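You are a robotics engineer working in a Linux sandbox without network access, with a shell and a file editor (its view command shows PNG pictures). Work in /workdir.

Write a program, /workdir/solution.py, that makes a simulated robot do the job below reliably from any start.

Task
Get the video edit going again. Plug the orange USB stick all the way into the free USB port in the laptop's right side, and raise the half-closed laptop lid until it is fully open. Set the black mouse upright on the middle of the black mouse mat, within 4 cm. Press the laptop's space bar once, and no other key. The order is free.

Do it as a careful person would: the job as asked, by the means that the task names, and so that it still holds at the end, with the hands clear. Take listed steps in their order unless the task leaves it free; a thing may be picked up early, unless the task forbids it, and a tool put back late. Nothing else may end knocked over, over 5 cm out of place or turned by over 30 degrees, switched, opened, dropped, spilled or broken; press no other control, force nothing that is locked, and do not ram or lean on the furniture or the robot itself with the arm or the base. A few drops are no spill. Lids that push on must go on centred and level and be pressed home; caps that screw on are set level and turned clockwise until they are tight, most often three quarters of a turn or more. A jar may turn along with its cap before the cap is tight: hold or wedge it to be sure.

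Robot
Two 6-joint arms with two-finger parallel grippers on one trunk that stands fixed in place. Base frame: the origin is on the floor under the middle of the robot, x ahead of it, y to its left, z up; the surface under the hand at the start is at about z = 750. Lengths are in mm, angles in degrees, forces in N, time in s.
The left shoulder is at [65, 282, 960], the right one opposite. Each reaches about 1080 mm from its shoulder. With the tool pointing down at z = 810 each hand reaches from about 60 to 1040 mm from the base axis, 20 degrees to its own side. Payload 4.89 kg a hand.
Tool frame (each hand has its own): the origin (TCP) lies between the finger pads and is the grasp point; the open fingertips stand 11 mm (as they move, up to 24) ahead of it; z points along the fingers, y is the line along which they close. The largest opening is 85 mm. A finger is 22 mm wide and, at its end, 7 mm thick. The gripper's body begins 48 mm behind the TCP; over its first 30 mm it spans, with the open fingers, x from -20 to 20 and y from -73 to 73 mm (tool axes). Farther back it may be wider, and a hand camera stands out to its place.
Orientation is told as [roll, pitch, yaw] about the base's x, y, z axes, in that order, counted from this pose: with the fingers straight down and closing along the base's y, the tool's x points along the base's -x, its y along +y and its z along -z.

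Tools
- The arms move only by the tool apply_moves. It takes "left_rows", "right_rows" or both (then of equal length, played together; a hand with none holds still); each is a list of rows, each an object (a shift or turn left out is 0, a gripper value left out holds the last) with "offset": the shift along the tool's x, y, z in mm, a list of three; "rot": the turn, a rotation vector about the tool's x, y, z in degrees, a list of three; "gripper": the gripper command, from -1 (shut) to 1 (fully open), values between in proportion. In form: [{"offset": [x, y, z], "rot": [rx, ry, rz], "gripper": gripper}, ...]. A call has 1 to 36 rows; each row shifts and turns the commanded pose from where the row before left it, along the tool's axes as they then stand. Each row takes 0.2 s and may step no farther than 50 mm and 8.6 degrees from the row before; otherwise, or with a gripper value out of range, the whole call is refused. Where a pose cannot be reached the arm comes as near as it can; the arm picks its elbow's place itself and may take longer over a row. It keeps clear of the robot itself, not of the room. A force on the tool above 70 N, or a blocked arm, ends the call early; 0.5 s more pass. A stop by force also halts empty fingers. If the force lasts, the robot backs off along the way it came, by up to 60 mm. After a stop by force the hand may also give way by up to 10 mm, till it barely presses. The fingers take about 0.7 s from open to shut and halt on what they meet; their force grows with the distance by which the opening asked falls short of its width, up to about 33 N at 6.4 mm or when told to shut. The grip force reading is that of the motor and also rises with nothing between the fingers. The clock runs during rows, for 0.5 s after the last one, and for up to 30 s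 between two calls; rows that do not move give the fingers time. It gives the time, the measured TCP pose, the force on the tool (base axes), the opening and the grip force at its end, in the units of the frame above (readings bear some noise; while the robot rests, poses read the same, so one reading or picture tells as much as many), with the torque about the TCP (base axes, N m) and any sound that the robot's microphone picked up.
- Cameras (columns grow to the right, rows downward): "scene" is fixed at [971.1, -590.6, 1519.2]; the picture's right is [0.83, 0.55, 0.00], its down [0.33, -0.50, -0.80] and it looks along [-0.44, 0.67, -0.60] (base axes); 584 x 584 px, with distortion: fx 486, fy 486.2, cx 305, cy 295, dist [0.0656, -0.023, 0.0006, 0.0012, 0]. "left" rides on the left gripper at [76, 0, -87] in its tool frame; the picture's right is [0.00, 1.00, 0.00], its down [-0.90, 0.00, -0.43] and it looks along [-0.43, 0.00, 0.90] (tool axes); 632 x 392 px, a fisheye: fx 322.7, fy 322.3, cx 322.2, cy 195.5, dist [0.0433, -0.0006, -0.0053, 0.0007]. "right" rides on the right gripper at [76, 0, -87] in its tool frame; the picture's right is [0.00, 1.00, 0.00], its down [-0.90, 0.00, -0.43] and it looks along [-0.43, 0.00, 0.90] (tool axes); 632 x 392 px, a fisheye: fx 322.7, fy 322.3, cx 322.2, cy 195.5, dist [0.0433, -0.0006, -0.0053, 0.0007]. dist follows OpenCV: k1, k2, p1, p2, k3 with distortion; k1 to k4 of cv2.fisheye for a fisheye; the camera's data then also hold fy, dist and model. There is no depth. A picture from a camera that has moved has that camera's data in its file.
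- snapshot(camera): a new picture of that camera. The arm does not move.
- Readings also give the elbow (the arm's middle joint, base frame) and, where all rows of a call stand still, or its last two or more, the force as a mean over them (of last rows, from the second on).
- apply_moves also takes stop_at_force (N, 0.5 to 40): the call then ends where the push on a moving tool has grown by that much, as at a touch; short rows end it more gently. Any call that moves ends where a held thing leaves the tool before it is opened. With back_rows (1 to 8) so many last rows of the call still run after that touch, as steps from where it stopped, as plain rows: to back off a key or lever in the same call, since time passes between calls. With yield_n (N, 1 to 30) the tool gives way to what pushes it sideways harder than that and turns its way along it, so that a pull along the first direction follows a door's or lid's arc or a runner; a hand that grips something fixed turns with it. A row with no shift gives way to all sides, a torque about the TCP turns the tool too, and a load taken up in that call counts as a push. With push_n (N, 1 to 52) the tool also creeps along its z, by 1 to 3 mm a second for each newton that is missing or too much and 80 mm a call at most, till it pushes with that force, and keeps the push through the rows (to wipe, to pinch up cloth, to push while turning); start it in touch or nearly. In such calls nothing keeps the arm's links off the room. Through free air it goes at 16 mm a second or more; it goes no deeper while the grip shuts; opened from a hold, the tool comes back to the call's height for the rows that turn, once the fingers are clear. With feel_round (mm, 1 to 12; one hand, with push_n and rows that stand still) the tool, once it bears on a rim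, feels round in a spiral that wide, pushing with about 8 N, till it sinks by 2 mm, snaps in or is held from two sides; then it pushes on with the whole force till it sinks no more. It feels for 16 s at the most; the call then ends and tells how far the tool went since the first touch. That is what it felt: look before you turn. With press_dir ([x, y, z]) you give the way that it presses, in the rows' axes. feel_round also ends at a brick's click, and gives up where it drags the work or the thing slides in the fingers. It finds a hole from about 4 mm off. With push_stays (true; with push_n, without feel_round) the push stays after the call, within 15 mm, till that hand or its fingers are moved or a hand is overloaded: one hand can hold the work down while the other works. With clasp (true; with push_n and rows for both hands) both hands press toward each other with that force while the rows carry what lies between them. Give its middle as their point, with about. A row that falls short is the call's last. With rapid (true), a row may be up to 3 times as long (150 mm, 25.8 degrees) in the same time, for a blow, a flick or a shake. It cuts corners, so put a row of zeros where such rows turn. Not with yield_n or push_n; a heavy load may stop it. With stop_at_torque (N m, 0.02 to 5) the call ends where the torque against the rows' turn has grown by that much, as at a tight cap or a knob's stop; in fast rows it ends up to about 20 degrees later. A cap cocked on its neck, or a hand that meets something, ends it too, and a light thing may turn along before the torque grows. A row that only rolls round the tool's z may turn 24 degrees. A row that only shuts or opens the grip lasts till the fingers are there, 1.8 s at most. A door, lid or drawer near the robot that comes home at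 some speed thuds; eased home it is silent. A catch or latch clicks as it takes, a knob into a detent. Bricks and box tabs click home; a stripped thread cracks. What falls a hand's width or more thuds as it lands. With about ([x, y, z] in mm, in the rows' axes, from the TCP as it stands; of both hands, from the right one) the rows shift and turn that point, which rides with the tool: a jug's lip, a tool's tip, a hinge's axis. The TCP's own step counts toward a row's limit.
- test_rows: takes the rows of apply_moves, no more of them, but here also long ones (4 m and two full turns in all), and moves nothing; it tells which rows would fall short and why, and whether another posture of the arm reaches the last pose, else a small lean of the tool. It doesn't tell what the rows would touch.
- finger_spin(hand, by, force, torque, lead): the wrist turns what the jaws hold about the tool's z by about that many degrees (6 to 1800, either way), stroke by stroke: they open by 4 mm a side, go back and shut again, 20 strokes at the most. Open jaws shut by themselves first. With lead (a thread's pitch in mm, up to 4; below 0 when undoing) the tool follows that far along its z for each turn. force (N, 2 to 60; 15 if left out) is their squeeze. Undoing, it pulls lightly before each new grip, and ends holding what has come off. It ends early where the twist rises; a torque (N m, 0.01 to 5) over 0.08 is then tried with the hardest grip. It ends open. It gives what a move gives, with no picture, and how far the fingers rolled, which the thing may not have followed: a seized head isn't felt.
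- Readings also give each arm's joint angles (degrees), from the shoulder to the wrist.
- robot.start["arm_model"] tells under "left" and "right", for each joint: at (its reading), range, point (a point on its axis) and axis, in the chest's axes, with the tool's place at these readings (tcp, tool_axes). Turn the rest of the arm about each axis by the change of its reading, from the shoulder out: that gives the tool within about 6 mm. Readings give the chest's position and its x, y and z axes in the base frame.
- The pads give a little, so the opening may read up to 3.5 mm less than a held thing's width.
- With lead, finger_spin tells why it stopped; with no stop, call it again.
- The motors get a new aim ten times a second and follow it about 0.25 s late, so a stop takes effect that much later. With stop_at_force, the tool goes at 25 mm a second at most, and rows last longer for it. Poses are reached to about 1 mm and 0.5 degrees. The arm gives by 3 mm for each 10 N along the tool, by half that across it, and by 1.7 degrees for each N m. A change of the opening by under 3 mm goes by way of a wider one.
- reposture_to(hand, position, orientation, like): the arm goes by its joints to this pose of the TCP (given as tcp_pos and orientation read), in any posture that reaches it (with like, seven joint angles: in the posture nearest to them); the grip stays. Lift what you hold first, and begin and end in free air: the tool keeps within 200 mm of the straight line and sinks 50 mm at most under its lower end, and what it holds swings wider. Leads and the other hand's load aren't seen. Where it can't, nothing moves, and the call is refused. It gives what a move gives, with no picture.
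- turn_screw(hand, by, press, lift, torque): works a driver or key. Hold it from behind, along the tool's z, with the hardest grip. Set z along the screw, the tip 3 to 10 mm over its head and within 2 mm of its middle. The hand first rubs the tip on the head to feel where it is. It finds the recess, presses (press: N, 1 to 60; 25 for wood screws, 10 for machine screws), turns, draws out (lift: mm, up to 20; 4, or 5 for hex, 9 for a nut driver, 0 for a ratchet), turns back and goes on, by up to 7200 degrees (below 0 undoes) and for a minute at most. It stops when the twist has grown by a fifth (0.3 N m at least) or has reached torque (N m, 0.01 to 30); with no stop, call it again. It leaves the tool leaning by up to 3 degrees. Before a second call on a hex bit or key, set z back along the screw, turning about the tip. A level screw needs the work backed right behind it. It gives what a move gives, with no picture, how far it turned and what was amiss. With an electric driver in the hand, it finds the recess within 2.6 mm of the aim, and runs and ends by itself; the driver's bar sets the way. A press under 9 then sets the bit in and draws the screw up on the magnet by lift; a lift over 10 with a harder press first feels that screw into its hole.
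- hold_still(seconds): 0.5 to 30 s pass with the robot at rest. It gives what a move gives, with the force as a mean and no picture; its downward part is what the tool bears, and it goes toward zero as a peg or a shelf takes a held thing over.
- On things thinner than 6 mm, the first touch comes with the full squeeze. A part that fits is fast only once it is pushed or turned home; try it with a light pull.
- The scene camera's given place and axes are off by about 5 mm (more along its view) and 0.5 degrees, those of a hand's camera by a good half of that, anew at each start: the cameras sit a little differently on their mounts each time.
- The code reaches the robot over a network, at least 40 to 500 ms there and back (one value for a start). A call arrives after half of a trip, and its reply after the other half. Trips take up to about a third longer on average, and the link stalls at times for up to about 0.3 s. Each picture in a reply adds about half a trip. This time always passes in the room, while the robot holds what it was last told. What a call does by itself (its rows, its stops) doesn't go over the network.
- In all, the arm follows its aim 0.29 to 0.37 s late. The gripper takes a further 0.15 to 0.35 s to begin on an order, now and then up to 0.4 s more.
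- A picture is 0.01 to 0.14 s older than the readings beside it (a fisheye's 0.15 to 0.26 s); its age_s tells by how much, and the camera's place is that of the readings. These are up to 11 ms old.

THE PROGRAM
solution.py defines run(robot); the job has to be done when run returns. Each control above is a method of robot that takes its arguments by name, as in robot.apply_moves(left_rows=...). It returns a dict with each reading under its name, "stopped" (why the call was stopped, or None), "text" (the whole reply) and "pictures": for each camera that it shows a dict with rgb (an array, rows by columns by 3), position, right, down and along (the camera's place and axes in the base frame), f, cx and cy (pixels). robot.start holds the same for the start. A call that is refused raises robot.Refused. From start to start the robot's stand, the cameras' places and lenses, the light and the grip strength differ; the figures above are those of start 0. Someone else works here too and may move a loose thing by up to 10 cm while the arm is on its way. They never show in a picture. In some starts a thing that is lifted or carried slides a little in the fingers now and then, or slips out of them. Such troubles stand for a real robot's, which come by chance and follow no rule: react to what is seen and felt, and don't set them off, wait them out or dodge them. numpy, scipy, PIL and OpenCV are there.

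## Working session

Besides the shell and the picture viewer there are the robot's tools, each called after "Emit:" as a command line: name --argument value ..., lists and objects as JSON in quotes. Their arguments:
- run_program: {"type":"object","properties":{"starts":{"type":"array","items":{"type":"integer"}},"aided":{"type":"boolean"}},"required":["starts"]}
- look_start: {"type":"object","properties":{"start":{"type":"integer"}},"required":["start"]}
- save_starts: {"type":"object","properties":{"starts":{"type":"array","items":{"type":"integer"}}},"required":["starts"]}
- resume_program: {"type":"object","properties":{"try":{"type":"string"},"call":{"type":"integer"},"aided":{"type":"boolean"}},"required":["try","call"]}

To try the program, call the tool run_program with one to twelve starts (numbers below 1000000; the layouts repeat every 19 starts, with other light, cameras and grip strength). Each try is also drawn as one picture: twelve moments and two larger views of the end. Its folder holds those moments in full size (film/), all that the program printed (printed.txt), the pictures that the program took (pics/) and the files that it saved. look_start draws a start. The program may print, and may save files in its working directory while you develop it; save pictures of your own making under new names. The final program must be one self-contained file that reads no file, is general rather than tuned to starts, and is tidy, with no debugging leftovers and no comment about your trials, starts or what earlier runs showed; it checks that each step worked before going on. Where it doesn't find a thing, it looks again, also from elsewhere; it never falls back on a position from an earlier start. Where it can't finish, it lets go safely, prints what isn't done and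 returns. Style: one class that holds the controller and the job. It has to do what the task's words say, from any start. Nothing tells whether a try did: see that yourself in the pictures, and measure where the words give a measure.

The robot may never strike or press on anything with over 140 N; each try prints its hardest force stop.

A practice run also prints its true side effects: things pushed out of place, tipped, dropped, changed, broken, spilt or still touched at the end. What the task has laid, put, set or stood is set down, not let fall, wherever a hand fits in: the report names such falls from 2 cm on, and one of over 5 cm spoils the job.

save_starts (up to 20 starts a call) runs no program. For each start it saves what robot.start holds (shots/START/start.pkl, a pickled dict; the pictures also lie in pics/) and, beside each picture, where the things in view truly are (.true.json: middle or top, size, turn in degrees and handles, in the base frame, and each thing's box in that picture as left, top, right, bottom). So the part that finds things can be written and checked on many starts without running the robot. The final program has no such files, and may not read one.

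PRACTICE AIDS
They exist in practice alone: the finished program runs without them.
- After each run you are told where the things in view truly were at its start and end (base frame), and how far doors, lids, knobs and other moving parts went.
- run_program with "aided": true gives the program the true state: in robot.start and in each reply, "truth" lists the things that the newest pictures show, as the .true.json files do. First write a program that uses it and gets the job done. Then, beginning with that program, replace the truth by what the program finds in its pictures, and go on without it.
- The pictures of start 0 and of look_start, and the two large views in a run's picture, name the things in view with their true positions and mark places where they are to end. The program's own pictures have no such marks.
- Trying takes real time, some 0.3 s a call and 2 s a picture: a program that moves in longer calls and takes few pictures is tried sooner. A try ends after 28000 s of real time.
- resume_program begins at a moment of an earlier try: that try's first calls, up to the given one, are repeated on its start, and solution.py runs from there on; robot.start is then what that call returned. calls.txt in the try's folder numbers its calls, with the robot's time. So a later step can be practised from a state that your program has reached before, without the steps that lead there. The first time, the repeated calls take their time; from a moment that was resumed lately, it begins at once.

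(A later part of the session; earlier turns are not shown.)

Emit:
run_program --starts '[1,4,6,8,14,15,16,17]' --aided true

```text
start 1: the program ran to its end; ended at 158 s after 80 calls; force stops 0; side effects: none; picture: runs/027_start1/film.png
truly, at the start (base frame, mm): usb stick middle [537.0, -100.0, 754.0], turned 90.0 degrees; laptop lid middle [777.0, 200.0, 850.0], turned to 30.0 degrees (shut 0.0, open 108.0); computer mouse middle [435.0, -250.0, 761.0], turned -90.0 degrees; mouse mat top [701.0, -149.0, 753.0], turned -99.0 degrees; flask lid middle [550.0, -520.0, 922.0], turned -90.0 degrees; main mouse button middle [465.0, -236.0, 775.0], slid to -0.0 (shut 0.0, open 1.0); scroll wheel middle [467.0, -250.0, 775.0], turned to -0.0 degrees (shut 0.0, open 360.0); menu mouse button middle [465.0, -265.0, 774.0], slid to -0.0 (shut 0.0, open 1.0); mouse battery cover middle [411.0, -250.0, 775.0], turned -90.0 degrees; monitor screen middle [863.0, -381.0, 970.0], turned to -0.1 degrees (shut 0.0, open 20.0); coffee flask middle [550.0, -520.0, 837.0], turned -90.0 degrees
truly, at the end (base frame, mm): usb stick middle [775.0, 5.0, 788.0], turned 0.0 degrees; laptop lid middle [941.0, 199.0, 893.0], turned to 135.0 degrees (shut 0.0, open 108.0); computer mouse middle [699.0, -148.0, 764.0], turned -90.0 degrees; mouse mat top [701.0, -149.0, 753.0], turned -99.0 degrees; space bar middle [758.0, 207.0, 788.0], slid to -0.0 (shut 0.0, open 1.0); flask lid middle [550.0, -520.0, 922.0], turned -90.0 degrees; mouse battery cover middle [675.0, -148.0, 778.0], turned -90.0 degrees; touchpad middle [699.0, 201.0, 776.0], slid to -0.0 (shut 0.0, open 1.0); menu mouse button middle [729.0, -163.0, 777.0], slid to -0.0 (shut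 0.0, open 1.0); scroll wheel middle [731.0, -148.0, 778.0], turned to -0.0 degrees (shut 0.0, open 360.0); main mouse button middle [728.0, -134.0, 778.0], slid to -0.0 (shut 0.0, open 1.0); mouse mat middle [701.0, -149.0, 751.0], turned -99.0 degrees; second alt key middle [758.0, 144.0, 788.0], slid to -0.0 (shut 0.0, open 1.0); second control key middle [758.0, 126.0, 788.0], slid to -0.0 (shut 0.0, open 1.0); laptop middle [765.0, 200.0, 781.0], turned -90.0 degrees; alt key middle [759.0, 270.0, 788.0], slid to -0.0 (shut 0.0, open 1.0)
truly, parts that move: laptop lid turns from 0 (shut) to 108 (open) degrees: 30 at the start, 30 to 135 on the way, 135 at the end; main mouse button slides from 0 (shut) to 1 (open) mm: -0 at the start, -0 to -0 on the way, -0 at the end; scroll wheel turns from 0 (shut) to 360 (open) degrees: -0 at the start, -0 to -0 on the way, -0 at the end; menu mouse button slides from 0 (shut) to 1 (open) mm: -0 at the start, -0 to -0 on the way, -0 at the end; monitor screen turns from 0 (shut) to 20 (open) degrees: -0.1 at the start, -0.1 to -0.1 on the way, -0.1 at the end; touchpad slides from 0 (shut) to 1 (open) mm: -0 at the start, -0 to -0 on the way, -0 at the end; space bar slides from 0 (shut) to 1 (open) mm: -0 at the start, -0 to -0 on the way, -0 at the end; second alt key slides from 0 (shut) to 1 (open) mm: -0 at the start, -0 to -0 on the way, -0 at the end
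All four steps are done.

start 4: the program ran to its end; ended at 198 s after 112 calls; force stops 0; side effects: none; picture: runs/027_start4/film.png
truly, at the start (base frame, mm): usb stick middle [537.0, -100.0, 754.0], turned 90.0 degrees; laptop lid middle [777.0, 200.0, 850.0], turned to 30.0 degrees (shut 0.0, open 108.0); computer mouse middle [435.0, -250.0, 761.0], turned -90.0 degrees; mouse mat top [701.0, -149.0, 753.0], turned -99.0 degrees
truly, at the end (base frame, mm): usb stick middle [777.0, 5.0, 788.0], turned 0.0 degrees; laptop lid middle [942.0, 199.0, 893.0], turned to 135.0 degrees (shut 0.0, open 108.0); computer mouse middle [700.0, -150.0, 764.0], turned -90.0 degrees; mouse mat top [701.0, -149.0, 753.0], turned -99.0 degrees; space bar middle [760.0, 207.0, 788.0], slid to -0.0 (shut 0.0, open 1.0); flask lid middle [550.0, -520.0, 922.0], turned -90.0 degrees; mouse battery cover middle [677.0, -150.0, 778.0], turned -90.0 degrees; touchpad middle [700.0, 200.0, 776.0], slid to -0.0 (shut 0.0, open 1.0); menu mouse button middle [730.0, -165.0, 777.0], slid to -0.0 (shut 0.0, open 1.0); scroll wheel middle [732.0, -150.0, 778.0], turned to -0.0 degrees (shut 0.0, open 360.0); main mouse button middle [730.0, -136.0, 778.0], slid to -0.0 (shut 0.0, open 1.0); mouse mat middle [701.0, -149.0, 751.0], turned -99.0 degrees; second alt key middle [759.0, 144.0, 788.0], slid to -0.0 (shut 0.0, open 1.0); alt key middle [760.0, 270.0, 788.0], slid to -0.0 (shut 0.0, open 1.0); laptop middle [767.0, 200.0, 781.0], turned -90.0 degrees; second control key middle [759.0, 126.0, 788.0], slid to -0.0 (shut 0.0, open 1.0)
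truly, parts that move: laptop lid turns from 0 (shut) to 108 (open) degrees: 30 at the start, 30 to 135 on the way, 135 at the end; touchpad slides from 0 (shut) to 1 (open) mm: -0 at the start, -0 to -0 on the way, -0 at the end; space bar slides from 0 (shut) to 1 (open) mm: -0 at the start, -0 to -0 on the way, -0 at the end; control key slides from 0 (shut) to 1 (open) mm: -0 at the start, -0 to -0 on the way, -0 at the end; second alt key slides from 0 (shut) to 1 (open) mm: -0 at the start, -0 to -0 on the way, -0 at the end; alt key slides from 0 (shut) to 1 (open) mm: -0 at the start, -0 to -0 on the way, -0 at the end; second control key slides from 0 (shut) to 1 (open) mm: -0 at the start, -0 to -0 on the way, -0 at the end; letter n key slides from 0 (shut) to 1 (open) mm: -0 at the start, -0 to -0 on the way, -0 at the end
plug_stick: the stick slid in the fingers
All four steps are done.

start 6: the program ran to its end; ended at 145 s after 83 calls; force stops 0; side effects: none; picture: runs/027_start6/film.png
truly, at the start (base frame, mm): usb stick middle [587.0, -50.0, 754.0], turned 90.0 degrees; laptop lid middle [827.0, 250.0, 850.0], turned to 30.0 degrees (shut 0.0, open 108.0); computer mouse middle [485.0, -200.0, 761.0], turned -90.0 degrees; mouse mat top [751.0, -99.0, 753.0], turned -99.0 degrees; mouse battery cover middle [461.0, -200.0, 775.0], turned -90.0 degrees; main mouse button middle [515.0, -186.0, 775.0], slid to -0.0 (shut 0.0, open 1.0); scroll wheel middle [517.0, -200.0, 775.0], turned to -0.0 degrees (shut 0.0, open 360.0); menu mouse button middle [515.0, -215.0, 774.0], slid to -0.0 (shut 0.0, open 1.0)
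truly, at the end (base frame, mm): usb stick middle [827.0, 55.0, 788.0], turned 0.0 degrees; laptop lid middle [992.0, 250.0, 893.0], turned to 135.0 degrees (shut 0.0, open 108.0); computer mouse middle [748.0, -97.0, 764.0], turned -90.0 degrees; mouse mat top [751.0, -99.0, 753.0], turned -98.0 degrees; space bar middle [809.0, 257.0, 788.0], slid to -0.0 (shut 0.0, open 1.0); flask lid middle [600.0, -470.0, 922.0], turned -90.0 degrees; coffee flask middle [600.0, -470.0, 837.0], turned -90.0 degrees; mouse battery cover middle [724.0, -97.0, 778.0], turned -90.0 degrees; touchpad middle [750.0, 250.0, 776.0], slid to -0.0 (shut 0.0, open 1.0); menu mouse button middle [777.0, -112.0, 777.0], slid to -0.0 (shut 0.0, open 1.0); scroll wheel middle [780.0, -97.0, 778.0], turned to -0.0 degrees (shut 0.0, open 360.0); left arrow key middle [805.0, 157.0, 787.0], slid to -0.0 (shut 0.0, open 1.0); second alt key middle [809.0, 194.0, 788.0], slid to -0.0 (shut 0.0, open 1.0); second control key middle [809.0, 176.0, 788.0], slid to -0.0 (shut 0.0, open 1.0); main mouse button middle [777.0, -84.0, 778.0], slid to -0.0 (shut 0.0, open 1.0); mouse mat middle [751.0, -99.0, 751.0], turned -98.0 degrees
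truly, parts that move: laptop lid turns from 0 (shut) to 108 (open) degrees: 30 at the start, 30 to 135 on the way, 135 at the end; main mouse button slides from 0 (shut) to 1 (open) mm: -0 at the start, -0 to -0 on the way, -0 at the end; scroll wheel turns from 0 (shut) to 360 (open) degrees: -0 at the start, -0 to -0 on the way, -0 at the end; menu mouse button slides from 0 (shut) to 1 (open) mm: -0 at the start, -0 to -0 on the way, -0 at the end; touchpad slides from 0 (shut) to 1 (open) mm: -0 at the start, -0 to -0 on the way, -0 at the end; end key slides from 0 (shut) to 1 (open) mm: -0 at the start, -0 to -0 on the way, -0 at the end; second shift key slides from 0 (shut) to 1 (open) mm: -0 at the start, -0 to -0 on the way, -0 at the end; space bar slides from 0 (shut) to 1 (open) mm: -0 at the start, -0 to -0 on the way, -0 at the end
All four steps are done.

start 8: the program ran to its end; ended at 201 s after 112 calls; force stops 0; side effects: none; picture: runs/027_start8/film.png
truly, at the start (base frame, mm): usb stick middle [537.0, -50.0, 754.0], turned 90.0 degrees; laptop lid middle [777.0, 250.0, 850.0], turned to 30.0 degrees (shut 0.0, open 108.0); computer mouse middle [435.0, -200.0, 761.0], turned -90.0 degrees; mouse mat top [701.0, -99.0, 753.0], turned -99.0 degrees
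truly, at the end (base frame, mm): usb stick middle [777.0, 55.0, 788.0], turned 0.0 degrees; laptop lid middle [943.0, 250.0, 893.0], turned to 135.0 degrees (shut 0.0, open 108.0); computer mouse middle [703.0, -101.0, 764.0], turned -90.0 degrees; mouse mat top [701.0, -99.0, 753.0], turned -99.0 degrees; space bar middle [760.0, 257.0, 788.0], slid to -0.0 (shut 0.0, open 1.0); flask lid middle [550.0, -470.0, 922.0], turned -90.0 degrees; mouse battery cover middle [679.0, -101.0, 778.0], turned -90.0 degrees; touchpad middle [701.0, 250.0, 776.0], slid to -0.0 (shut 0.0, open 1.0); coffee flask middle [550.0, -470.0, 837.0], turned -90.0 degrees; second alt key middle [760.0, 194.0, 788.0], slid to -0.0 (shut 0.0, open 1.0); left arrow key middle [756.0, 157.0, 787.0], slid to -0.0 (shut 0.0, open 1.0); second control key middle [760.0, 176.0, 788.0], slid to -0.0 (shut 0.0, open 1.0); menu mouse button middle [733.0, -116.0, 777.0], slid to -0.0 (shut 0.0, open 1.0); monitor screen middle [863.0, -331.0, 970.0], turned to -0.1 degrees (shut 0.0, open 20.0); down arrow key middle [756.0, 138.0, 787.0], slid to -0.0 (shut 0.0, open 1.0); home key middle [764.0, 157.0, 789.0], slid to -0.0 (shut 0.0, open 1.0)
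truly, parts that move: laptop lid turns from 0 (shut) to 108 (open) degrees: 30 at the start, 30 to 135 on the way, 135 at the end; touchpad slides from 0 (shut) to 1 (open) mm: -0 at the start, -0 to -0 on the way, -0 at the end; space bar slides from 0 (shut) to 1 (open) mm: -0 at the start, -0 to -0 on the way, -0 at the end; control key slides from 0 (shut) to 1 (open) mm: -0 at the start, -0 to -0 on the way, -0 at the end; second alt key slides from 0 (shut) to 1 (open) mm: -0 at the start, -0 to -0 on the way, -0 at the end; second control key slides from 0 (shut) to 1 (open) mm: -0 at the start, -0 to -0 on the way, -0 at the end; left arrow key slides from 0 (shut) to 1 (open) mm: -0 at the start, -0 to -0 on the way, -0 at the end; down arrow key slides from 0 (shut) to 1 (open) mm: -0 at the start, -0 to -0 on the way, -0 at the end
plug_stick: the stick slid in the fingers
All four steps are done.

start 14: the program ran to its end; ended at 160 s after 81 calls; force stops 0; side effects: none; picture: runs/027_start14/film.png
truly, at the start (base frame, mm): usb stick middle [537.0, -50.0, 754.0], turned 90.0 degrees; laptop lid middle [777.0, 250.0, 850.0], turned to 30.0 degrees (shut 0.0, open 108.0); computer mouse middle [435.0, -200.0, 761.0], turned -90.0 degrees; mouse mat top [701.0, -99.0, 753.0], turned -99.0 degrees
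truly, at the end (base frame, mm): usb stick middle [777.0, 55.0, 788.0], turned 0.0 degrees; laptop lid middle [942.0, 250.0, 893.0], turned to 135.0 degrees (shut 0.0, open 108.0); computer mouse middle [697.0, -99.0, 764.0], turned -90.0 degrees; mouse mat top [701.0, -99.0, 753.0], turned -99.0 degrees; space bar middle [759.0, 257.0, 788.0], slid to -0.0 (shut 0.0, open 1.0); flask lid middle [550.0, -470.0, 922.0], turned -90.0 degrees; mouse battery cover middle [673.0, -99.0, 778.0], turned -90.0 degrees; touchpad middle [700.0, 250.0, 776.0], slid to -0.0 (shut 0.0, open 1.0); coffee flask middle [550.0, -470.0, 837.0], turned -90.0 degrees; menu mouse button middle [727.0, -114.0, 777.0], slid to -0.0 (shut 0.0, open 1.0); second alt key middle [759.0, 194.0, 788.0], slid to -0.0 (shut 0.0, open 1.0); left arrow key middle [755.0, 157.0, 787.0], slid to -0.0 (shut 0.0, open 1.0); second control key middle [759.0, 176.0, 788.0], slid to -0.0 (shut 0.0, open 1.0); down arrow key middle [755.0, 138.0, 787.0], slid to -0.0 (shut 0.0, open 1.0); scroll wheel middle [729.0, -99.0, 778.0], turned to -0.0 degrees (shut 0.0, open 360.0); home key middle [763.0, 157.0, 789.0], slid to -0.0 (shut 0.0, open 1.0)
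truly, parts that move: laptop lid turns from 0 (shut) to 108 (open) degrees: 30 at the start, 30 to 135 on the way, 135 at the end; touchpad slides from 0 (shut) to 1 (open) mm: -0 at the start, -0 to -0 on the way, -0 at the end; space bar slides from 0 (shut) to 1 (open) mm: -0 at the start, -0 to -0 on the way, -0 at the end; second alt key slides from 0 (shut) to 1 (open) mm: -0 at the start, -0 to -0 on the way, -0 at the end; second control key slides from 0 (shut) to 1 (open) mm: -0 at the start, -0 to -0 on the way, -0 at the end; alt key slides from 0 (shut) to 1 (open) mm: -0 at the start, -0 to -0 on the way, -0 at the end; menu key slides from 0 (shut) to 1 (open) mm: -0 at the start, -0 to -0 on the way, -0 at the end; function key slides from 0 (shut) to 1 (open) mm: -0 at the start, -0 to -0 on the way, -0 at the end
All four steps are done.

start 15: the program ran to its end; ended at 158 s after 84 calls; force stops 0; side effects: none; picture: runs/027_start15/film.png
truly, at the start (base frame, mm): usb stick middle [587.0, -50.0, 754.0], turned 90.0 degrees; laptop lid middle [827.0, 250.0, 850.0], turned to 30.0 degrees (shut 0.0, open 108.0); computer mouse middle [485.0, -200.0, 761.0], turned -90.0 degrees; mouse mat top [751.0, -99.0, 753.0], turned -99.0 degrees
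truly, at the end (base frame, mm): usb stick middle [827.0, 55.0, 788.0], turned 0.0 degrees; laptop lid middle [992.0, 250.0, 893.0], turned to 135.0 degrees (shut 0.0, open 108.0); computer mouse middle [749.0, -98.0, 764.0], turned -91.0 degrees; mouse mat top [751.0, -99.0, 753.0], turned -99.0 degrees; space bar middle [809.0, 257.0, 788.0], slid to -0.0 (shut 0.0, open 1.0); flask lid middle [600.0, -470.0, 922.0], turned -90.0 degrees; coffee flask middle [600.0, -470.0, 837.0], turned -90.0 degrees; mouse battery cover middle [725.0, -98.0, 778.0], turned -91.0 degrees; touchpad middle [750.0, 250.0, 776.0], slid to -0.0 (shut 0.0, open 1.0); menu mouse button middle [778.0, -113.0, 777.0], slid to -0.0 (shut 0.0, open 1.0); scroll wheel middle [781.0, -98.0, 778.0], turned to -0.0 degrees (shut 0.0, open 360.0); left arrow key middle [805.0, 157.0, 787.0], slid to -0.0 (shut 0.0, open 1.0); second alt key middle [809.0, 194.0, 788.0], slid to -0.0 (shut 0.0, open 1.0); second control key middle [809.0, 176.0, 788.0], slid to -0.0 (shut 0.0, open 1.0); mouse mat middle [751.0, -99.0, 751.0], turned -99.0 degrees; main mouse button middle [778.0, -84.0, 778.0], slid to -0.0 (shut 0.0, open 1.0)
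truly, parts that move: laptop lid turns from 0 (shut) to 108 (open) degrees: 30 at the start, 30 to 135 on the way, 135 at the end; touchpad slides from 0 (shut) to 1 (open) mm: -0 at the start, -0 to -0 on the way, -0 at the end; space bar slides from 0 (shut) to 1 (open) mm: -0 at the start, -0 to -0 on the way, -0 at the end; second alt key slides from 0 (shut) to 1 (open) mm: -0 at the start, -0 to -0 on the way, -0 at the end; second control key slides from 0 (shut) to 1 (open) mm: -0 at the start, -0 to -0 on the way, -0 at the end; alt key slides from 0 (shut) to 1 (open) mm: -0 at the start, -0 to -0 on the way, -0 at the end; menu key slides from 0 (shut) to 1 (open) mm: -0 at the start, -0 to -0 on the way, -0 at the end; second shift key slides from 0 (shut) to 1 (open) mm: -0 at the start, -0 to -0 on the way, -0 at the end
All four steps are done.

start 16: the program ran to its end; ended at 180 s after 83 calls; force stops 0; side effects: none; picture: runs/027_start16/film.png
truly, at the start (base frame, mm): usb stick middle [537.0, -100.0, 754.0], turned 90.0 degrees; laptop lid middle [777.0, 200.0, 850.0], turned to 30.0 degrees (shut 0.0, open 108.0); computer mouse middle [435.0, -250.0, 761.0], turned -90.0 degrees; mouse mat top [701.0, -149.0, 753.0], turned -99.0 degrees
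truly, at the end (base frame, mm): usb stick middle [779.0, 6.0, 788.0], turned 0.0 degrees; laptop lid middle [943.0, 202.0, 893.0], turned to 135.0 degrees (shut 0.0, open 108.0); computer mouse middle [703.0, -152.0, 764.0], turned -90.0 degrees; mouse mat top [701.0, -149.0, 753.0], turned -99.0 degrees; space bar middle [760.0, 208.0, 788.0], slid to -0.0 (shut 0.0, open 1.0); flask lid middle [550.0, -520.0, 922.0], turned -90.0 degrees; mouse battery cover middle [679.0, -152.0, 778.0], turned -90.0 degrees; touchpad middle [701.0, 201.0, 776.0], slid to -0.0 (shut 0.0, open 1.0); menu mouse button middle [732.0, -167.0, 777.0], slid to -0.0 (shut 0.0, open 1.0); scroll wheel middle [735.0, -152.0, 778.0], turned to -0.0 degrees (shut 0.0, open 360.0); main mouse button middle [732.0, -138.0, 778.0], slid to -0.0 (shut 0.0, open 1.0); mouse mat middle [701.0, -149.0, 751.0], turned -99.0 degrees; second alt key middle [761.0, 145.0, 788.0], slid to -0.0 (shut 0.0, open 1.0); alt key middle [760.0, 271.0, 788.0], slid to -0.0 (shut 0.0, open 1.0); laptop middle [767.0, 201.0, 781.0], turned -90.0 degrees; second control key middle [761.0, 127.0, 788.0], slid to -0.0 (shut 0.0, open 1.0)
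truly, parts that move: laptop lid turns from 0 (shut) to 108 (open) degrees: 30 at the start, 30 to 135 on the way, 135 at the end; touchpad slides from 0 (shut) to 1 (open) mm: -0 at the start, -0 to -0 on the way, -0 at the end; space bar slides from 0 (shut) to 1 (open) mm: -0 at the start, -0 to -0 on the way, -0 at the end; second alt key slides from 0 (shut) to 1 (open) mm: -0 at the start, -0 to -0 on the way, -0 at the end; alt key slides from 0 (shut) to 1 (open) mm: -0 at the start, -0 to -0 on the way, -0 at the end; second control key slides from 0 (shut) to 1 (open) mm: -0 at the start, -0 to -0 on the way, -0 at the end; letter n key slides from 0 (shut) to 1 (open) mm: -0 at the start, -0 to -0 on the way, -0 at the end; left arrow key slides from 0 (shut) to 1 (open) mm: -0 at the start, -0 to -0 on the way, -0 at the end
All four steps are done.

start 17: the program ran to its end; ended at 190 s after 84 calls; force stops 0; side effects: none; picture: runs/027_start17/film.png
truly, at the start (base frame, mm): usb stick middle [537.0, -50.0, 754.0], turned 90.0 degrees; laptop lid middle [777.0, 250.0, 850.0], turned to 30.0 degrees (shut 0.0, open 108.0); computer mouse middle [435.0, -200.0, 761.0], turned -90.0 degrees; mouse mat top [701.0, -99.0, 753.0], turned -99.0 degrees; flask lid middle [550.0, -470.0, 922.0], turned -90.0 degrees; mouse battery cover middle [411.0, -200.0, 775.0], turned -90.0 degrees; main mouse button middle [465.0, -186.0, 775.0], slid to -0.0 (shut 0.0, open 1.0); scroll wheel middle [467.0, -200.0, 775.0], turned to -0.0 degrees (shut 0.0, open 360.0); menu mouse button middle [465.0, -215.0, 774.0], slid to -0.0 (shut 0.0, open 1.0)
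truly, at the end (base frame, mm): usb stick middle [780.0, 56.0, 788.0], turned 0.0 degrees; laptop lid middle [943.0, 253.0, 893.0], turned to 135.0 degrees (shut 0.0, open 108.0); computer mouse middle [701.0, -99.0, 764.0], turned -90.0 degrees; mouse mat top [701.0, -99.0, 753.0], turned -99.0 degrees; space bar middle [761.0, 258.0, 788.0], slid to -0.0 (shut 0.0, open 1.0); flask lid middle [550.0, -470.0, 922.0], turned -90.0 degrees; mouse battery cover middle [677.0, -99.0, 778.0], turned -90.0 degrees; touchpad middle [701.0, 251.0, 776.0], slid to -0.0 (shut 0.0, open 1.0); coffee flask middle [550.0, -470.0, 837.0], turned -90.0 degrees; menu mouse button middle [731.0, -114.0, 777.0], slid to -0.0 (shut 0.0, open 1.0); monitor screen middle [863.0, -331.0, 970.0], turned to -0.1 degrees (shut 0.0, open 20.0); second alt key middle [761.0, 195.0, 788.0], slid to -0.0 (shut 0.0, open 1.0); left arrow key middle [757.0, 158.0, 787.0], slid to -0.0 (shut 0.0, open 1.0); second control key middle [761.0, 177.0, 788.0], slid to -0.0 (shut 0.0, open 1.0); scroll wheel middle [733.0, -99.0, 778.0], turned to -0.0 degrees (shut 0.0, open 360.0); down arrow key middle [757.0, 140.0, 787.0], slid to -0.0 (shut 0.0, open 1.0)
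truly, parts that move: laptop lid turns from 0 (shut) to 108 (open) degrees: 30 at the start, 30 to 135 on the way, 135 at the end; main mouse button slides from 0 (shut) to 1 (open) mm: -0 at the start, -0 to -0 on the way, -0 at the end; scroll wheel turns from 0 (shut) to 360 (open) degrees: -0 at the start, -0 to -0 on the way, -0 at the end; menu mouse button slides from 0 (shut) to 1 (open) mm: -0 at the start, -0 to -0 on the way, -0 at the end; touchpad slides from 0 (shut) to 1 (open) mm: -0 at the start, -0 to -0 on the way, -0 at the end; control key slides from 0 (shut) to 1 (open) mm: -0 at the start, -0 to -0 on the way, -0 at the end; space bar slides from 0 (shut) to 1 (open) mm: -0 at the start, -0 to -0 on the way, -0 at the end; second alt key slides from 0 (shut) to 1 (open) mm: -0 at the start, -0 to -0 on the way, -0 at the end
All four steps are done.
```

```bash
cd /workdir; wc -l dev/job.py dev/logger.py; cat dev/job.py | sed -n 1,420p
```

```text
  666 dev/job.py
   35 dev/logger.py
  701 total
"""Opens the laptop, plugs in the USB stick, sets the mouse on its mat and presses the space bar.

Things are found by fitting their outlines to the hand cameras' pictures; heights are found by touch.
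Lengths are in mm and angles in degrees. A pose on the desk is (x, y, heading).
"""
import itertools
from types import SimpleNamespace

import cv2
import numpy as np
from scipy.spatial.transform import Rotation

X, Y, Z = np.eye(3)
DESK_Z = 750.0
LEFT, RIGHT = "left", "right"
RIGHT_SHOULDER = np.array([65.0, -282.0])
WRIST_RANGE = 171.0


def turn(axis, degrees):
    return Rotation.from_rotvec(np.multiply(axis, degrees), degrees=True).as_matrix()


def tool_axes(yaw=0.0, lean=0.0):
    """Fingers down, then leaned away from the camera's side and turned about the vertical."""
    return turn(Z, yaw) @ np.diag([-1.0, 1.0, -1.0]) @ turn(Y, -lean)


def tip_reach(opening):
    """How far the fingertips stand ahead of the TCP."""
    return np.interp(opening, [0, 17, 30, 42.5, 66, 85], [24, 24.2, 23.6, 22.2, 17.5, 11.2])


def wrap(angle, period=360):
    return (angle + period / 2) % period - period / 2


def require(condition, trouble):
    if not condition:
        raise RuntimeError(trouble)


def grid(*axes):
    return np.array(list(itertools.product(*axes)), float)


def edge(a, b, out, weight=(0, 0, 0), spacing=10, depth=0):
    """Samples of an edge: point, outward direction, step down to the lower rim, expected colour step."""
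    a, b = np.array(a, float), np.array(b, float)
    count = max(1, round(np.linalg.norm(b - a) / spacing))
    return np.array([[a + (b - a) * (i + 0.5) / count, out, -depth * Z, weight] for i in range(count)], float)


# The laptop. Deck coordinates: from the middle of the deck toward the hinge, to the left, and up from it.
DECK_AXES = turn(Y, -12)
DECK_HEIGHT = 40.3
DECK_FRONT, DECK_SIDE = -118.0, 178.5
HINGE = (113.4, 0, -5)
USB_PORT = (11.5, -178.5, -5.2)
SPACE_BAR = (-5.6, 7, 0)
PALM_REST = (-65, 115, 0)
LID_HOOK_RADIUS = 213.0
LID_OPEN_ANGLE = 120.0

# The stick. Its origin is the middle of the orange body, and the plug points along +x.
STICK_BODY, STICK_TIP, STICK_THICKNESS = 20.75, 30.25, 8.0
STICK_OPENING = 34.0
STICK_WIDTHS, MOUSE_WIDTHS = (13, 21), (55, 74)
MOUSE_GRIP_HEIGHT = 23.0
CARRY_HEIGHT = 16.0

# Where each hand looks from in turn when it searches: TCP position and lean.
LOOKOUTS = {LEFT: [((560, 220, 1050), 25), ((470, 120, 1100), 20), ((470, 380, 1100), 20)],
            RIGHT: [((490, -140, 1090), 0), ((400, -220, 1030), -10), ((640, -80, 1010), 0), ((560, -20, 960), 0)]}

# Weights of the step from inside to outside an edge in the maps (warmth, orange, brightness).
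GREY_ON_WOOD = (4.0, 0, 0)
BLACK_ON_MAT = (2.5, 0, 2.5)
ORANGE = (-3.0, -1.0, 0)
BODY_TO_PLUG = (-3.0, 0, 0.3)
METAL = (2.5, 0, -0.7)


def deck_outline(back):
    outline = np.concatenate(
        [edge((DECK_FRONT, -165, 0), (DECK_FRONT, 165, 0), -X, GREY_ON_WOOD, 8, 12)]
        + [edge((-104, s * DECK_SIDE, 0), (back, s * DECK_SIDE, 0), s * Y, GREY_ON_WOOD, 6, 12) for s in (-1, 1)])
    outline[:, :3] = outline[:, :3] @ DECK_AXES.T
    outline[:, 0, 2] += DECK_HEIGHT
    return outline


def mat_outline():
    return np.concatenate(
        [edge((s * 100, -125, 3), (s * 100, 125, 3), s * X, GREY_ON_WOOD, 16) for s in (-1, 1)]
        + [edge((-85, s * 140, 3), (85, s * 140, 3), s * Y, GREY_ON_WOOD, 16) for s in (-1, 1)])


def mouse_outline(weight):
    angles = np.linspace(0, 2 * np.pi, 37)
    circle = np.stack([np.cos(angles), np.sin(angles), np.ones_like(angles)], 1)
    rim = np.sign(circle) * np.abs(circle) ** 0.8 * [53, 33, 17]
    return np.concatenate(
        [edge(a, b, np.cross(b - a, Z) / np.linalg.norm(b - a), weight, 20, 8) for a, b in zip(rim, rim[1:])])


def stick_outline(plug=True):
    parts = [edge((-STICK_BODY, -6, 7), (-STICK_BODY, 6, 7), -X, ORANGE, 2, 4)]
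    parts += [edge((-18, s * 8.3, 7), (18, s * 8.3, 7), s * Y, ORANGE, 4.5, 4) for s in (-1, 1)]
    parts += [edge((STICK_BODY, -5, 7.5), (STICK_BODY, 5, 7.5), X, BODY_TO_PLUG, 1.2)]
    if plug:
        parts += [edge((STICK_TIP, -5, 6.2), (STICK_TIP, 5, 6.2), X, METAL, 2.5, 4)]
        parts += [edge((23, s * 6, 6.2), (29, s * 6, 6.2), s * Y, METAL, 2, 4) for s in (-1, 1)]
    return np.concatenate(parts)


def finger_outline(opening):
    z, parts = tip_reach(opening), []
    for s in (-1, 1):
        y = s * opening / 2
        parts += [edge((11, y + s, z), (11, y + 6 * s, z), Z, spacing=0.6),
                  edge((8, y, z), (-8, y, z), -s * Y, spacing=2),
                  edge((-11, y, z - 4), (-11, y, z - 32), -s * Y, spacing=3)]
    return np.concatenate(parts)


def project(view, points):
    local = (points - view["position"]) @ view["axes"]
    off_axis = np.hypot(local[..., 0], local[..., 1]) + 1e-9
    angle = np.arctan2(off_axis, local[..., 2])
    radius = angle * np.polyval([*view["dist"][::-1], 1], np.minimum(angle, 1.3) ** 2)
    return local[..., :2] * (radius / off_axis)[..., None] * view["focal"] + view["centre"]


def sample(view, layer, points):
    pixels = project(view, points).astype(np.float32)
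    return cv2.remap(view[layer], pixels, None, cv2.INTER_LINEAR, borderValue=(np.nan,) * 3)


def make_view(picture, tcp, tool, opening, mount_shift):
    """A picture with its camera and its colour maps; what the fingers hide is nan in the maps."""
    rgb = cv2.GaussianBlur(picture["rgb"].astype(np.float32), (0, 0), 0.7)
    red, green, blue = cv2.split(rgb + 5)
    maps = np.log(np.dstack([red / green, np.maximum(red - green, 0) + 10, green + blue + 10]))
    view = dict(rgb=rgb, maps=maps, tcp=tcp, tool=tool, opening=opening, dist=picture["dist"],
                position=picture["position"] + tool @ mount_shift,
                axes=np.array([picture[name] for name in ("right", "down", "along")]).T,
                focal=np.array([picture["f"], picture["fy"]]), centre=np.array([picture["cx"], picture["cy"]]))
    inner, tip = opening / 2 - 1, tip_reach(opening) + 1
    profile = [(inner, tip), (inner + 14, tip), (inner + 28, tip - 35), (75, -55), (inner, -55)]
    for s in (-1, 1):
        finger = np.array([(x, s * y, z) for x in (-12, 12) for y, z in profile])
        hull = cv2.convexHull(project(view, tcp + finger @ tool.T).astype(np.int32))
        cv2.fillConvexPoly(maps, hull, (np.nan,) * 3)
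    return view


def support(views, outline, poses, reach):
    """For each pose and edge sample, how well the colours `reach` to both sides fit (-1 to 1; nan if hidden)."""
    axes = turn(Z, poses[:, 2:]).transpose(0, 2, 1)
    upper, out, down = (outline[:, i] @ axes for i in range(3))
    upper = upper + (poses * [1, 1, 0] + DESK_Z * Z)[:, None]
    result = []
    for view in views:
        facing = ((view["position"] - upper) * out).sum(-1, keepdims=True) > 0
        rim = upper + down * facing
        step = sample(view, "maps", rim + reach * out) - sample(view, "maps", rim - reach * out)
        result.append(np.tanh((step * outline[:, 3]).sum(-1)))
    return np.concatenate(result, 1)


def climb(score, start, scale, reaches):
    """Maximises score(trials, reach) over three parameters, on ever finer grids."""
    best, around = np.array(start, float), grid(*[range(-2, 3)] * 3) * scale
    for reach in reaches:
        for step in (0.6 * reach, 0.2 * reach):
            trials = best + around * step
            best = trials[np.argmax(score(trials, reach))]
    return best


def fit(views, outline, guesses, reaches):
    """The best pose of an outline near the guesses, with its mean support and the share of it in sight."""
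    def total(poses, reach):
        return np.nansum(support(views, outline, poses, reach), 1)

    guesses = np.atleast_2d(guesses).astype(float)
    scores = np.concatenate([total(guesses[i:i + 4000], reaches[0]) for i in range(0, len(guesses), 4000)])
    scale = np.array([1, 1, np.degrees(1 / np.linalg.norm(outline[:, 0, :2], axis=1).max())])
    found = []
    while len(found) < 8 and np.isfinite(scores.max()):
        guess = guesses[np.argmax(scores)]
        found.append(climb(total, guess, scale, reaches))
        scores[(np.abs(guesses - guess) < 3 * reaches[0] * scale).all(1)] = -np.inf
    checks = support(views, outline, np.array(found), 2 * reaches[-1])
    best = np.argmax(np.nansum(checks, 1))
    seen = np.isfinite(checks[best])
    return SimpleNamespace(pose=found[best], quality=np.nansum(checks[best]) / max(seen.sum(), 1), share=seen.mean())


def mount_error(views):
    """The further shift of the camera, in tool axes, that puts the fingers where the pictures show them."""
    def total(shifts, reach):
        result = 0
        for view in views:
            outline = finger_outline(view["opening"])
            rim = view["tcp"] + (outline[:, 0] - shifts[:, None]) @ view["tool"].T
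            out = reach * outline[:, 1] @ view["tool"].T
            step = sample(view, "rgb", rim + out) - sample(view, "rgb", rim - out)
            result = result + np.nansum(np.tanh(np.linalg.norm(step, axis=-1) / 60), 1)
        return result

    trials = grid(*[np.arange(-9.8, 9.9, 0.7)] * 3)
    scores = total(trials, 0.7) - 0.02 * (trials ** 2).sum(1)
    return climb(total, trials[np.argmax(scores)], 1, (0.5, 0.4))


def find_stick(view):
    """Tries the outline in all headings wherever the desk shows a small orange spot."""
    xs, ys = (np.arange(c - 330, c + 330, 3.0) for c in view["tcp"][:2])
    spots = grid(xs, ys, [DESK_Z + 7]).reshape(len(xs), len(ys), 3)
    colour = sample(view, "maps", spots) @ -np.array(ORANGE)
    colour = cv2.GaussianBlur(np.nan_to_num(colour, nan=np.nanmin(colour)), (0, 0), 1)
    peaks = cv2.morphologyEx(colour, cv2.MORPH_TOPHAT, np.ones((11, 11)))
    places = spots.reshape(-1, 3)[np.argsort(-peaks.ravel())[:900], :2]
    guesses = [(x, y, heading) for x, y in places for heading in range(0, 360, 12)]
    return fit([view], stick_outline(), guesses, (3, 2, 1))


def find_mouse_on_mat(view, mat):
    guesses = grid(range(-100, 101, 10), range(-140, 141, 10), range(-90, 90, 15)) @ turn(Z, mat[2]).T + mat
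    return fit([view], mouse_outline(BLACK_ON_MAT), guesses, (8, 4, 2))


def find_mouse(view, mat):
    """Against the wood the mouse shows by its colour, against the mat by its darkness."""
    x, y = view["tcp"][:2]
    guesses = grid(np.arange(x - 250, x + 250, 10), np.arange(y - 250, y + 250, 10), range(-90, 90, 15))
    found = fit([view], mouse_outline(GREY_ON_WOOD), guesses, (8, 4, 2))
    return found if found.quality > 0.72 else find_mouse_on_mat(view, mat)


def find_mat(view):
    x, y = view["tcp"][:2]
    guesses = grid(np.arange(x - 200, x + 450, 16), np.arange(y - 350, y + 350, 16), range(-90, 90, 10))
    return fit([view], mat_outline(), guesses, (14, 7, 3))


def find_laptop(view):
    x, y = view["tcp"][:2]
    guesses = grid(np.arange(x, x + 500, 10), np.arange(y - 300, y + 300, 10), range(-30, 31, 5))
    return fit([view], deck_outline(-20), guesses, (8, 4, 2, 1.2))


def find_plug_root(view):
    """Where along the tool's x the held stick's orange body seems to end in its plug; None if it doesn't show."""
    xs = np.arange(-34, -6, 0.1)
    top = grid(xs, range(-4, 5), [tip_reach(17) - STICK_THICKNESS + 0.5]).reshape(len(xs), -1, 3)
    red, green, _ = sample(view, "rgb", view["tcp"] + top @ view["tool"].T).mean(1).T + 5
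    warmth = np.log(red / green)
    rise = warmth[20:] - warmth[:-20]
    return xs[10 + np.argmax(rise)] if rise.max() > 0.1 else None


class Job:
    def __init__(self, robot):
        self.robot = robot
        self.state = dict(robot.start)
        self.aim = {hand: self.measured_axes(hand) for hand in (LEFT, RIGHT)}
        self.mount = {}
        self.sounds = []
        self.holding = False
        self.let_go_at = None
        self.regripped = False
        self.laptop = None

    # Controller

    def position(self, hand):
        return np.array(self.state[f"{hand}_tcp_pos"], float)

    def measured_axes(self, hand):
        return Rotation.from_euler("xyz", self.state[f"{hand}_orientation"], degrees=True).as_matrix() @ tool_axes()

    def opening(self, hand):
        return self.state[f"{hand}_gripper_width"]

    def yaw(self, hand):
        """The tool's turn about the vertical, counted so that it has no jump within the wrist's range."""
        joints, across = self.state[f"{hand}_joint angles"], self.aim[hand][:, 1]
        rough = joints[0] - joints[-1]
        return rough + wrap(np.degrees(np.arctan2(-across[0], across[1])) - rough)

    def play(self, hand, rows, **options):
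        """Runs rows and tells whether a touch ended them. Any stop that wasn't asked for is an error."""
        for first in range(0, len(rows), 36):
            reply = self.robot.apply_moves(**{f"{hand}_rows": rows[first:first + 36]}, **options)
            self.state.update(reply)
            for line in reply["text"].splitlines():
                if line.startswith("heard:"):
                    self.sounds += line[len("heard:"):].replace(",", " ").split()
            if reply["stopped"] or options.keys() & {"push_n", "back_rows"}:
                self.aim[hand] = self.measured_axes(hand)
            if reply["stopped"]:
                require(options, f"the {hand} hand was stopped: {reply['stopped']}")
                return True
        return False

    def move(self, hand, *poses, step=40.0, opening=None, **options):
        """Goes straight through poses (position, axes); tells whether a touch ended the move."""
        position, axes, rows = self.position(hand), self.aim[hand], []
        for target, target_axes in poses:
            spin = Rotation.from_matrix(axes.T @ target_axes).as_rotvec(degrees=True)
            count = max(1, int(np.ceil(max(np.linalg.norm(target - position) / step, np.linalg.norm(spin) / 7.5))))
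            for _ in range(count):
                rows.append({"offset": (axes.T @ (target - position) / count).tolist(), "rot": (spin / count).tolist()})
                axes = axes @ turn(spin, 1 / count)
            position = np.array(target, float)
        if opening is not None:
            rows[0]["gripper"] = opening / 42.5 - 1
        self.aim[hand] = poses[-1][1]
        return self.play(hand, rows if options else rows + [{}], **options)

    def shift(self, hand, offset, **options):
        return self.move(hand, (self.position(hand) + offset, self.aim[hand]), **options)

    def settle(self, hand, target, axes, tolerance=0.5):
        for _ in range(4):
            self.move(hand, (target, axes))
            if np.linalg.norm(self.position(hand) - target) < tolerance:
                break

    def swing(self, hand, target, yaw=0.0, lean=0.0, opening=None):
        """Goes to a pose by way of the greater of the two heights, turning the wrist within its range."""
        start, first_yaw = self.position(hand), self.yaw(hand)
        height = max(start[2], min(target[2], DESK_Z + 130))
        over, above = np.append(start[:2], height), np.append(target[:2], max(target[2], min(height, DESK_Z + 130)))
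        poses = [(over, self.aim[hand])] if height > start[2] + 1 else []
        poses += [(over + (above - over) * part, tool_axes(first_yaw + (yaw - first_yaw) * part, lean))
                  for part in (1 / 3, 2 / 3, 1)]
        if above[2] > target[2]:
            poses.append((target, tool_axes(yaw, lean)))
        self.move(hand, *poses, opening=opening)

    def grip(self, hand, opening):
        self.play(hand, [{"gripper": opening / 42.5 - 1}])

    def take_hold(self, widths, name):
        self.grip(RIGHT, 0)
        self.holding = True
        self.check_hold(widths, name)

    def check_hold(self, widths, name):
        require(widths[0] < self.opening(RIGHT) < widths[1], f"the {name} is not between the fingers")

    def set_down(self):
        """Lowers what the right hand holds till it rests, and lets go."""
        width = self.opening(RIGHT)
        if width > 5:
            self.move(RIGHT, (self.position(RIGHT), tool_axes(self.yaw(RIGHT))))
            gap = self.position(RIGHT)[2] - tip_reach(width) - DESK_Z
            self.shift(RIGHT, -(gap + 4) * Z, step=2.5, stop_at_force=3)
        self.grip(RIGHT, min(85, max(width + 20, STICK_OPENING)))
        self.holding, self.let_go_at = False, self.position(RIGHT)

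    def withdraw(self, hand):
        """Lets go safely and takes the hand up from its work."""
        if hand == RIGHT and self.holding:
            self.play(RIGHT, [{}] * 3)
            self.set_down()
        position, axes = self.position(hand), self.aim[hand]
        if position[2] < DESK_Z + 300:
            self.move(hand, (position - 50 * axes[:, 2], axes), (position - 50 * axes[:, 2] + 60 * Z, axes))

    # Seeing

    def look(self, hand):
        reply = self.robot.snapshot(camera=hand)
        self.state.update(reply)
        return make_view(reply["pictures"][hand], self.position(hand), self.measured_axes(hand), self.opening(hand),
                         self.mount.get(hand, np.zeros(3)))

    def calibrate(self, hand):
        """Measures once how the hand's camera sits on its mount, from the open fingers seen against the desk."""
        if hand not in self.mount:
            views = []
            for x, y in ((470, 280), (490, 220)) if hand == LEFT else ((470, -60), (490, -100)):
                self.swing(hand, np.array([x, y, DESK_Z + 250]), lean=-25, opening=85)
                views.append(self.look(hand))
            self.mount[hand] = mount_error(views)

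    def search(self, hand, find, name, quality, near=None):
        """Looks from one lookout after another till the thing is found; gives its pose."""
        self.calibrate(hand)
        first = [] if near is None else [((near[0] - 30, near[1], DESK_Z + 190), 0)]
        for position, lean in first + LOOKOUTS[hand]:
            self.swing(hand, np.array(position, float), lean=lean, opening=85)
            found = find(self.look(hand))
            if found.quality > quality and found.share > 0.75:
                return found.pose
        raise RuntimeError(f"the {name} is not in sight")

    def close_in(self, find, name, pose, heights, opening, period):
        """Hovers high, then low over a thing till two looks agree, and follows it if it is moved meanwhile.

        The tool's yaw is the thing's heading, give or take whole periods. Gives the thing's pose."""
        high, low = heights
        height = high
        for _ in range(8):
            self.swing(RIGHT, np.append(pose[:2], DESK_Z + height), self.grip_yaw(pose, period), opening=opening)
            found = find(self.look(RIGHT))
            if found.quality < 0.55 or found.share < 0.6:
                require(height == low, f"the {name} is no longer in sight")
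                height = high
                continue
            steady = np.hypot(*(found.pose - pose)[:2]) < 8 and abs(wrap(found.pose[2] - pose[2], period)) < 10
            pose = found.pose
            if steady and height == low:
                return pose
            height = low if steady else high
```

```bash
cd /workdir; cat dev/logger.py
```

```text
# ---- development logging only ----
import pickle
np.set_printoptions(suppress=True, precision=1, linewidth=200)
_log = open('log.txt', 'w', buffering=1)
def L(*a): print(*a, file=_log)
_fit = fit
_T = {}
def fit(views, outline, guesses, reaches):
    f = _fit(views, outline, guesses, reaches); L('    fit n=%d' % len(outline), f.pose, 'q %.2f s %.2f' % (f.quality, f.share)); return f
class Dev(Job):
    n = 0
    def look(self, hand):
        v = super().look(hand); Dev.n += 1
        pickle.dump(dict(pic=self.state['pictures'][hand], mount=self.mount.get(hand), st={k: x for k, x in self.state.items() if k not in ('pictures', 'arm_model')}), open('v%02d.pkl' % Dev.n, 'wb'))
        for t in self.state.get('truth') or []: _T[t['name']] = t
        L('  look', Dev.n, hand, self.state['clock'], self.position(hand), *['%s %s %s/%s' % (t['name'][:9], t.get('centre') or t.get('top'), t.get('yaw'), t.get('tilt')) for t in self.state.get('truth') or [] if t['name'] in ('usb stick', 'computer mouse', 'laptop', 'right usb port')])
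        return v
    def play(self, hand, rows, **o):
        n = len(self.sounds)
        try: return super().play(hand, rows, **o)
        finally:
            if o or self.state['stopped'] or len(self.sounds) != n:
                L('  play', hand, self.state['clock'], o, self.position(hand), self.state[hand + '_orientation'], 'w', self.opening(hand), self.sounds[n:], (self.state['stopped'] or '')[:110], [l[:140] for l in self.state['text'].split('\n') if 'felt' in l or 'short' in l])
def _wrap(name):
    f = getattr(Job, name)
    def g(self, *a, **k):
        try: r = f(self, *a, **k)
        except Exception as e: L(name, 'FAILED', self.state['clock'], e); raise
        L(name, '->', r if name != 'calibrate' else self.mount, self.laptop if 'lap' in name or 'lid' in name else '', 't', self.state['clock']); return r
    g.__name__ = name; setattr(Dev, name, g)
for _n in 'open_lid measure_laptop hold_laptop pick_stick measure_slide insert release_stick set_mouse press_space close_in'.split(): _wrap(_n)
def run(robot):
    j = Dev(robot); j.run(); L('mount', j.mount)
```

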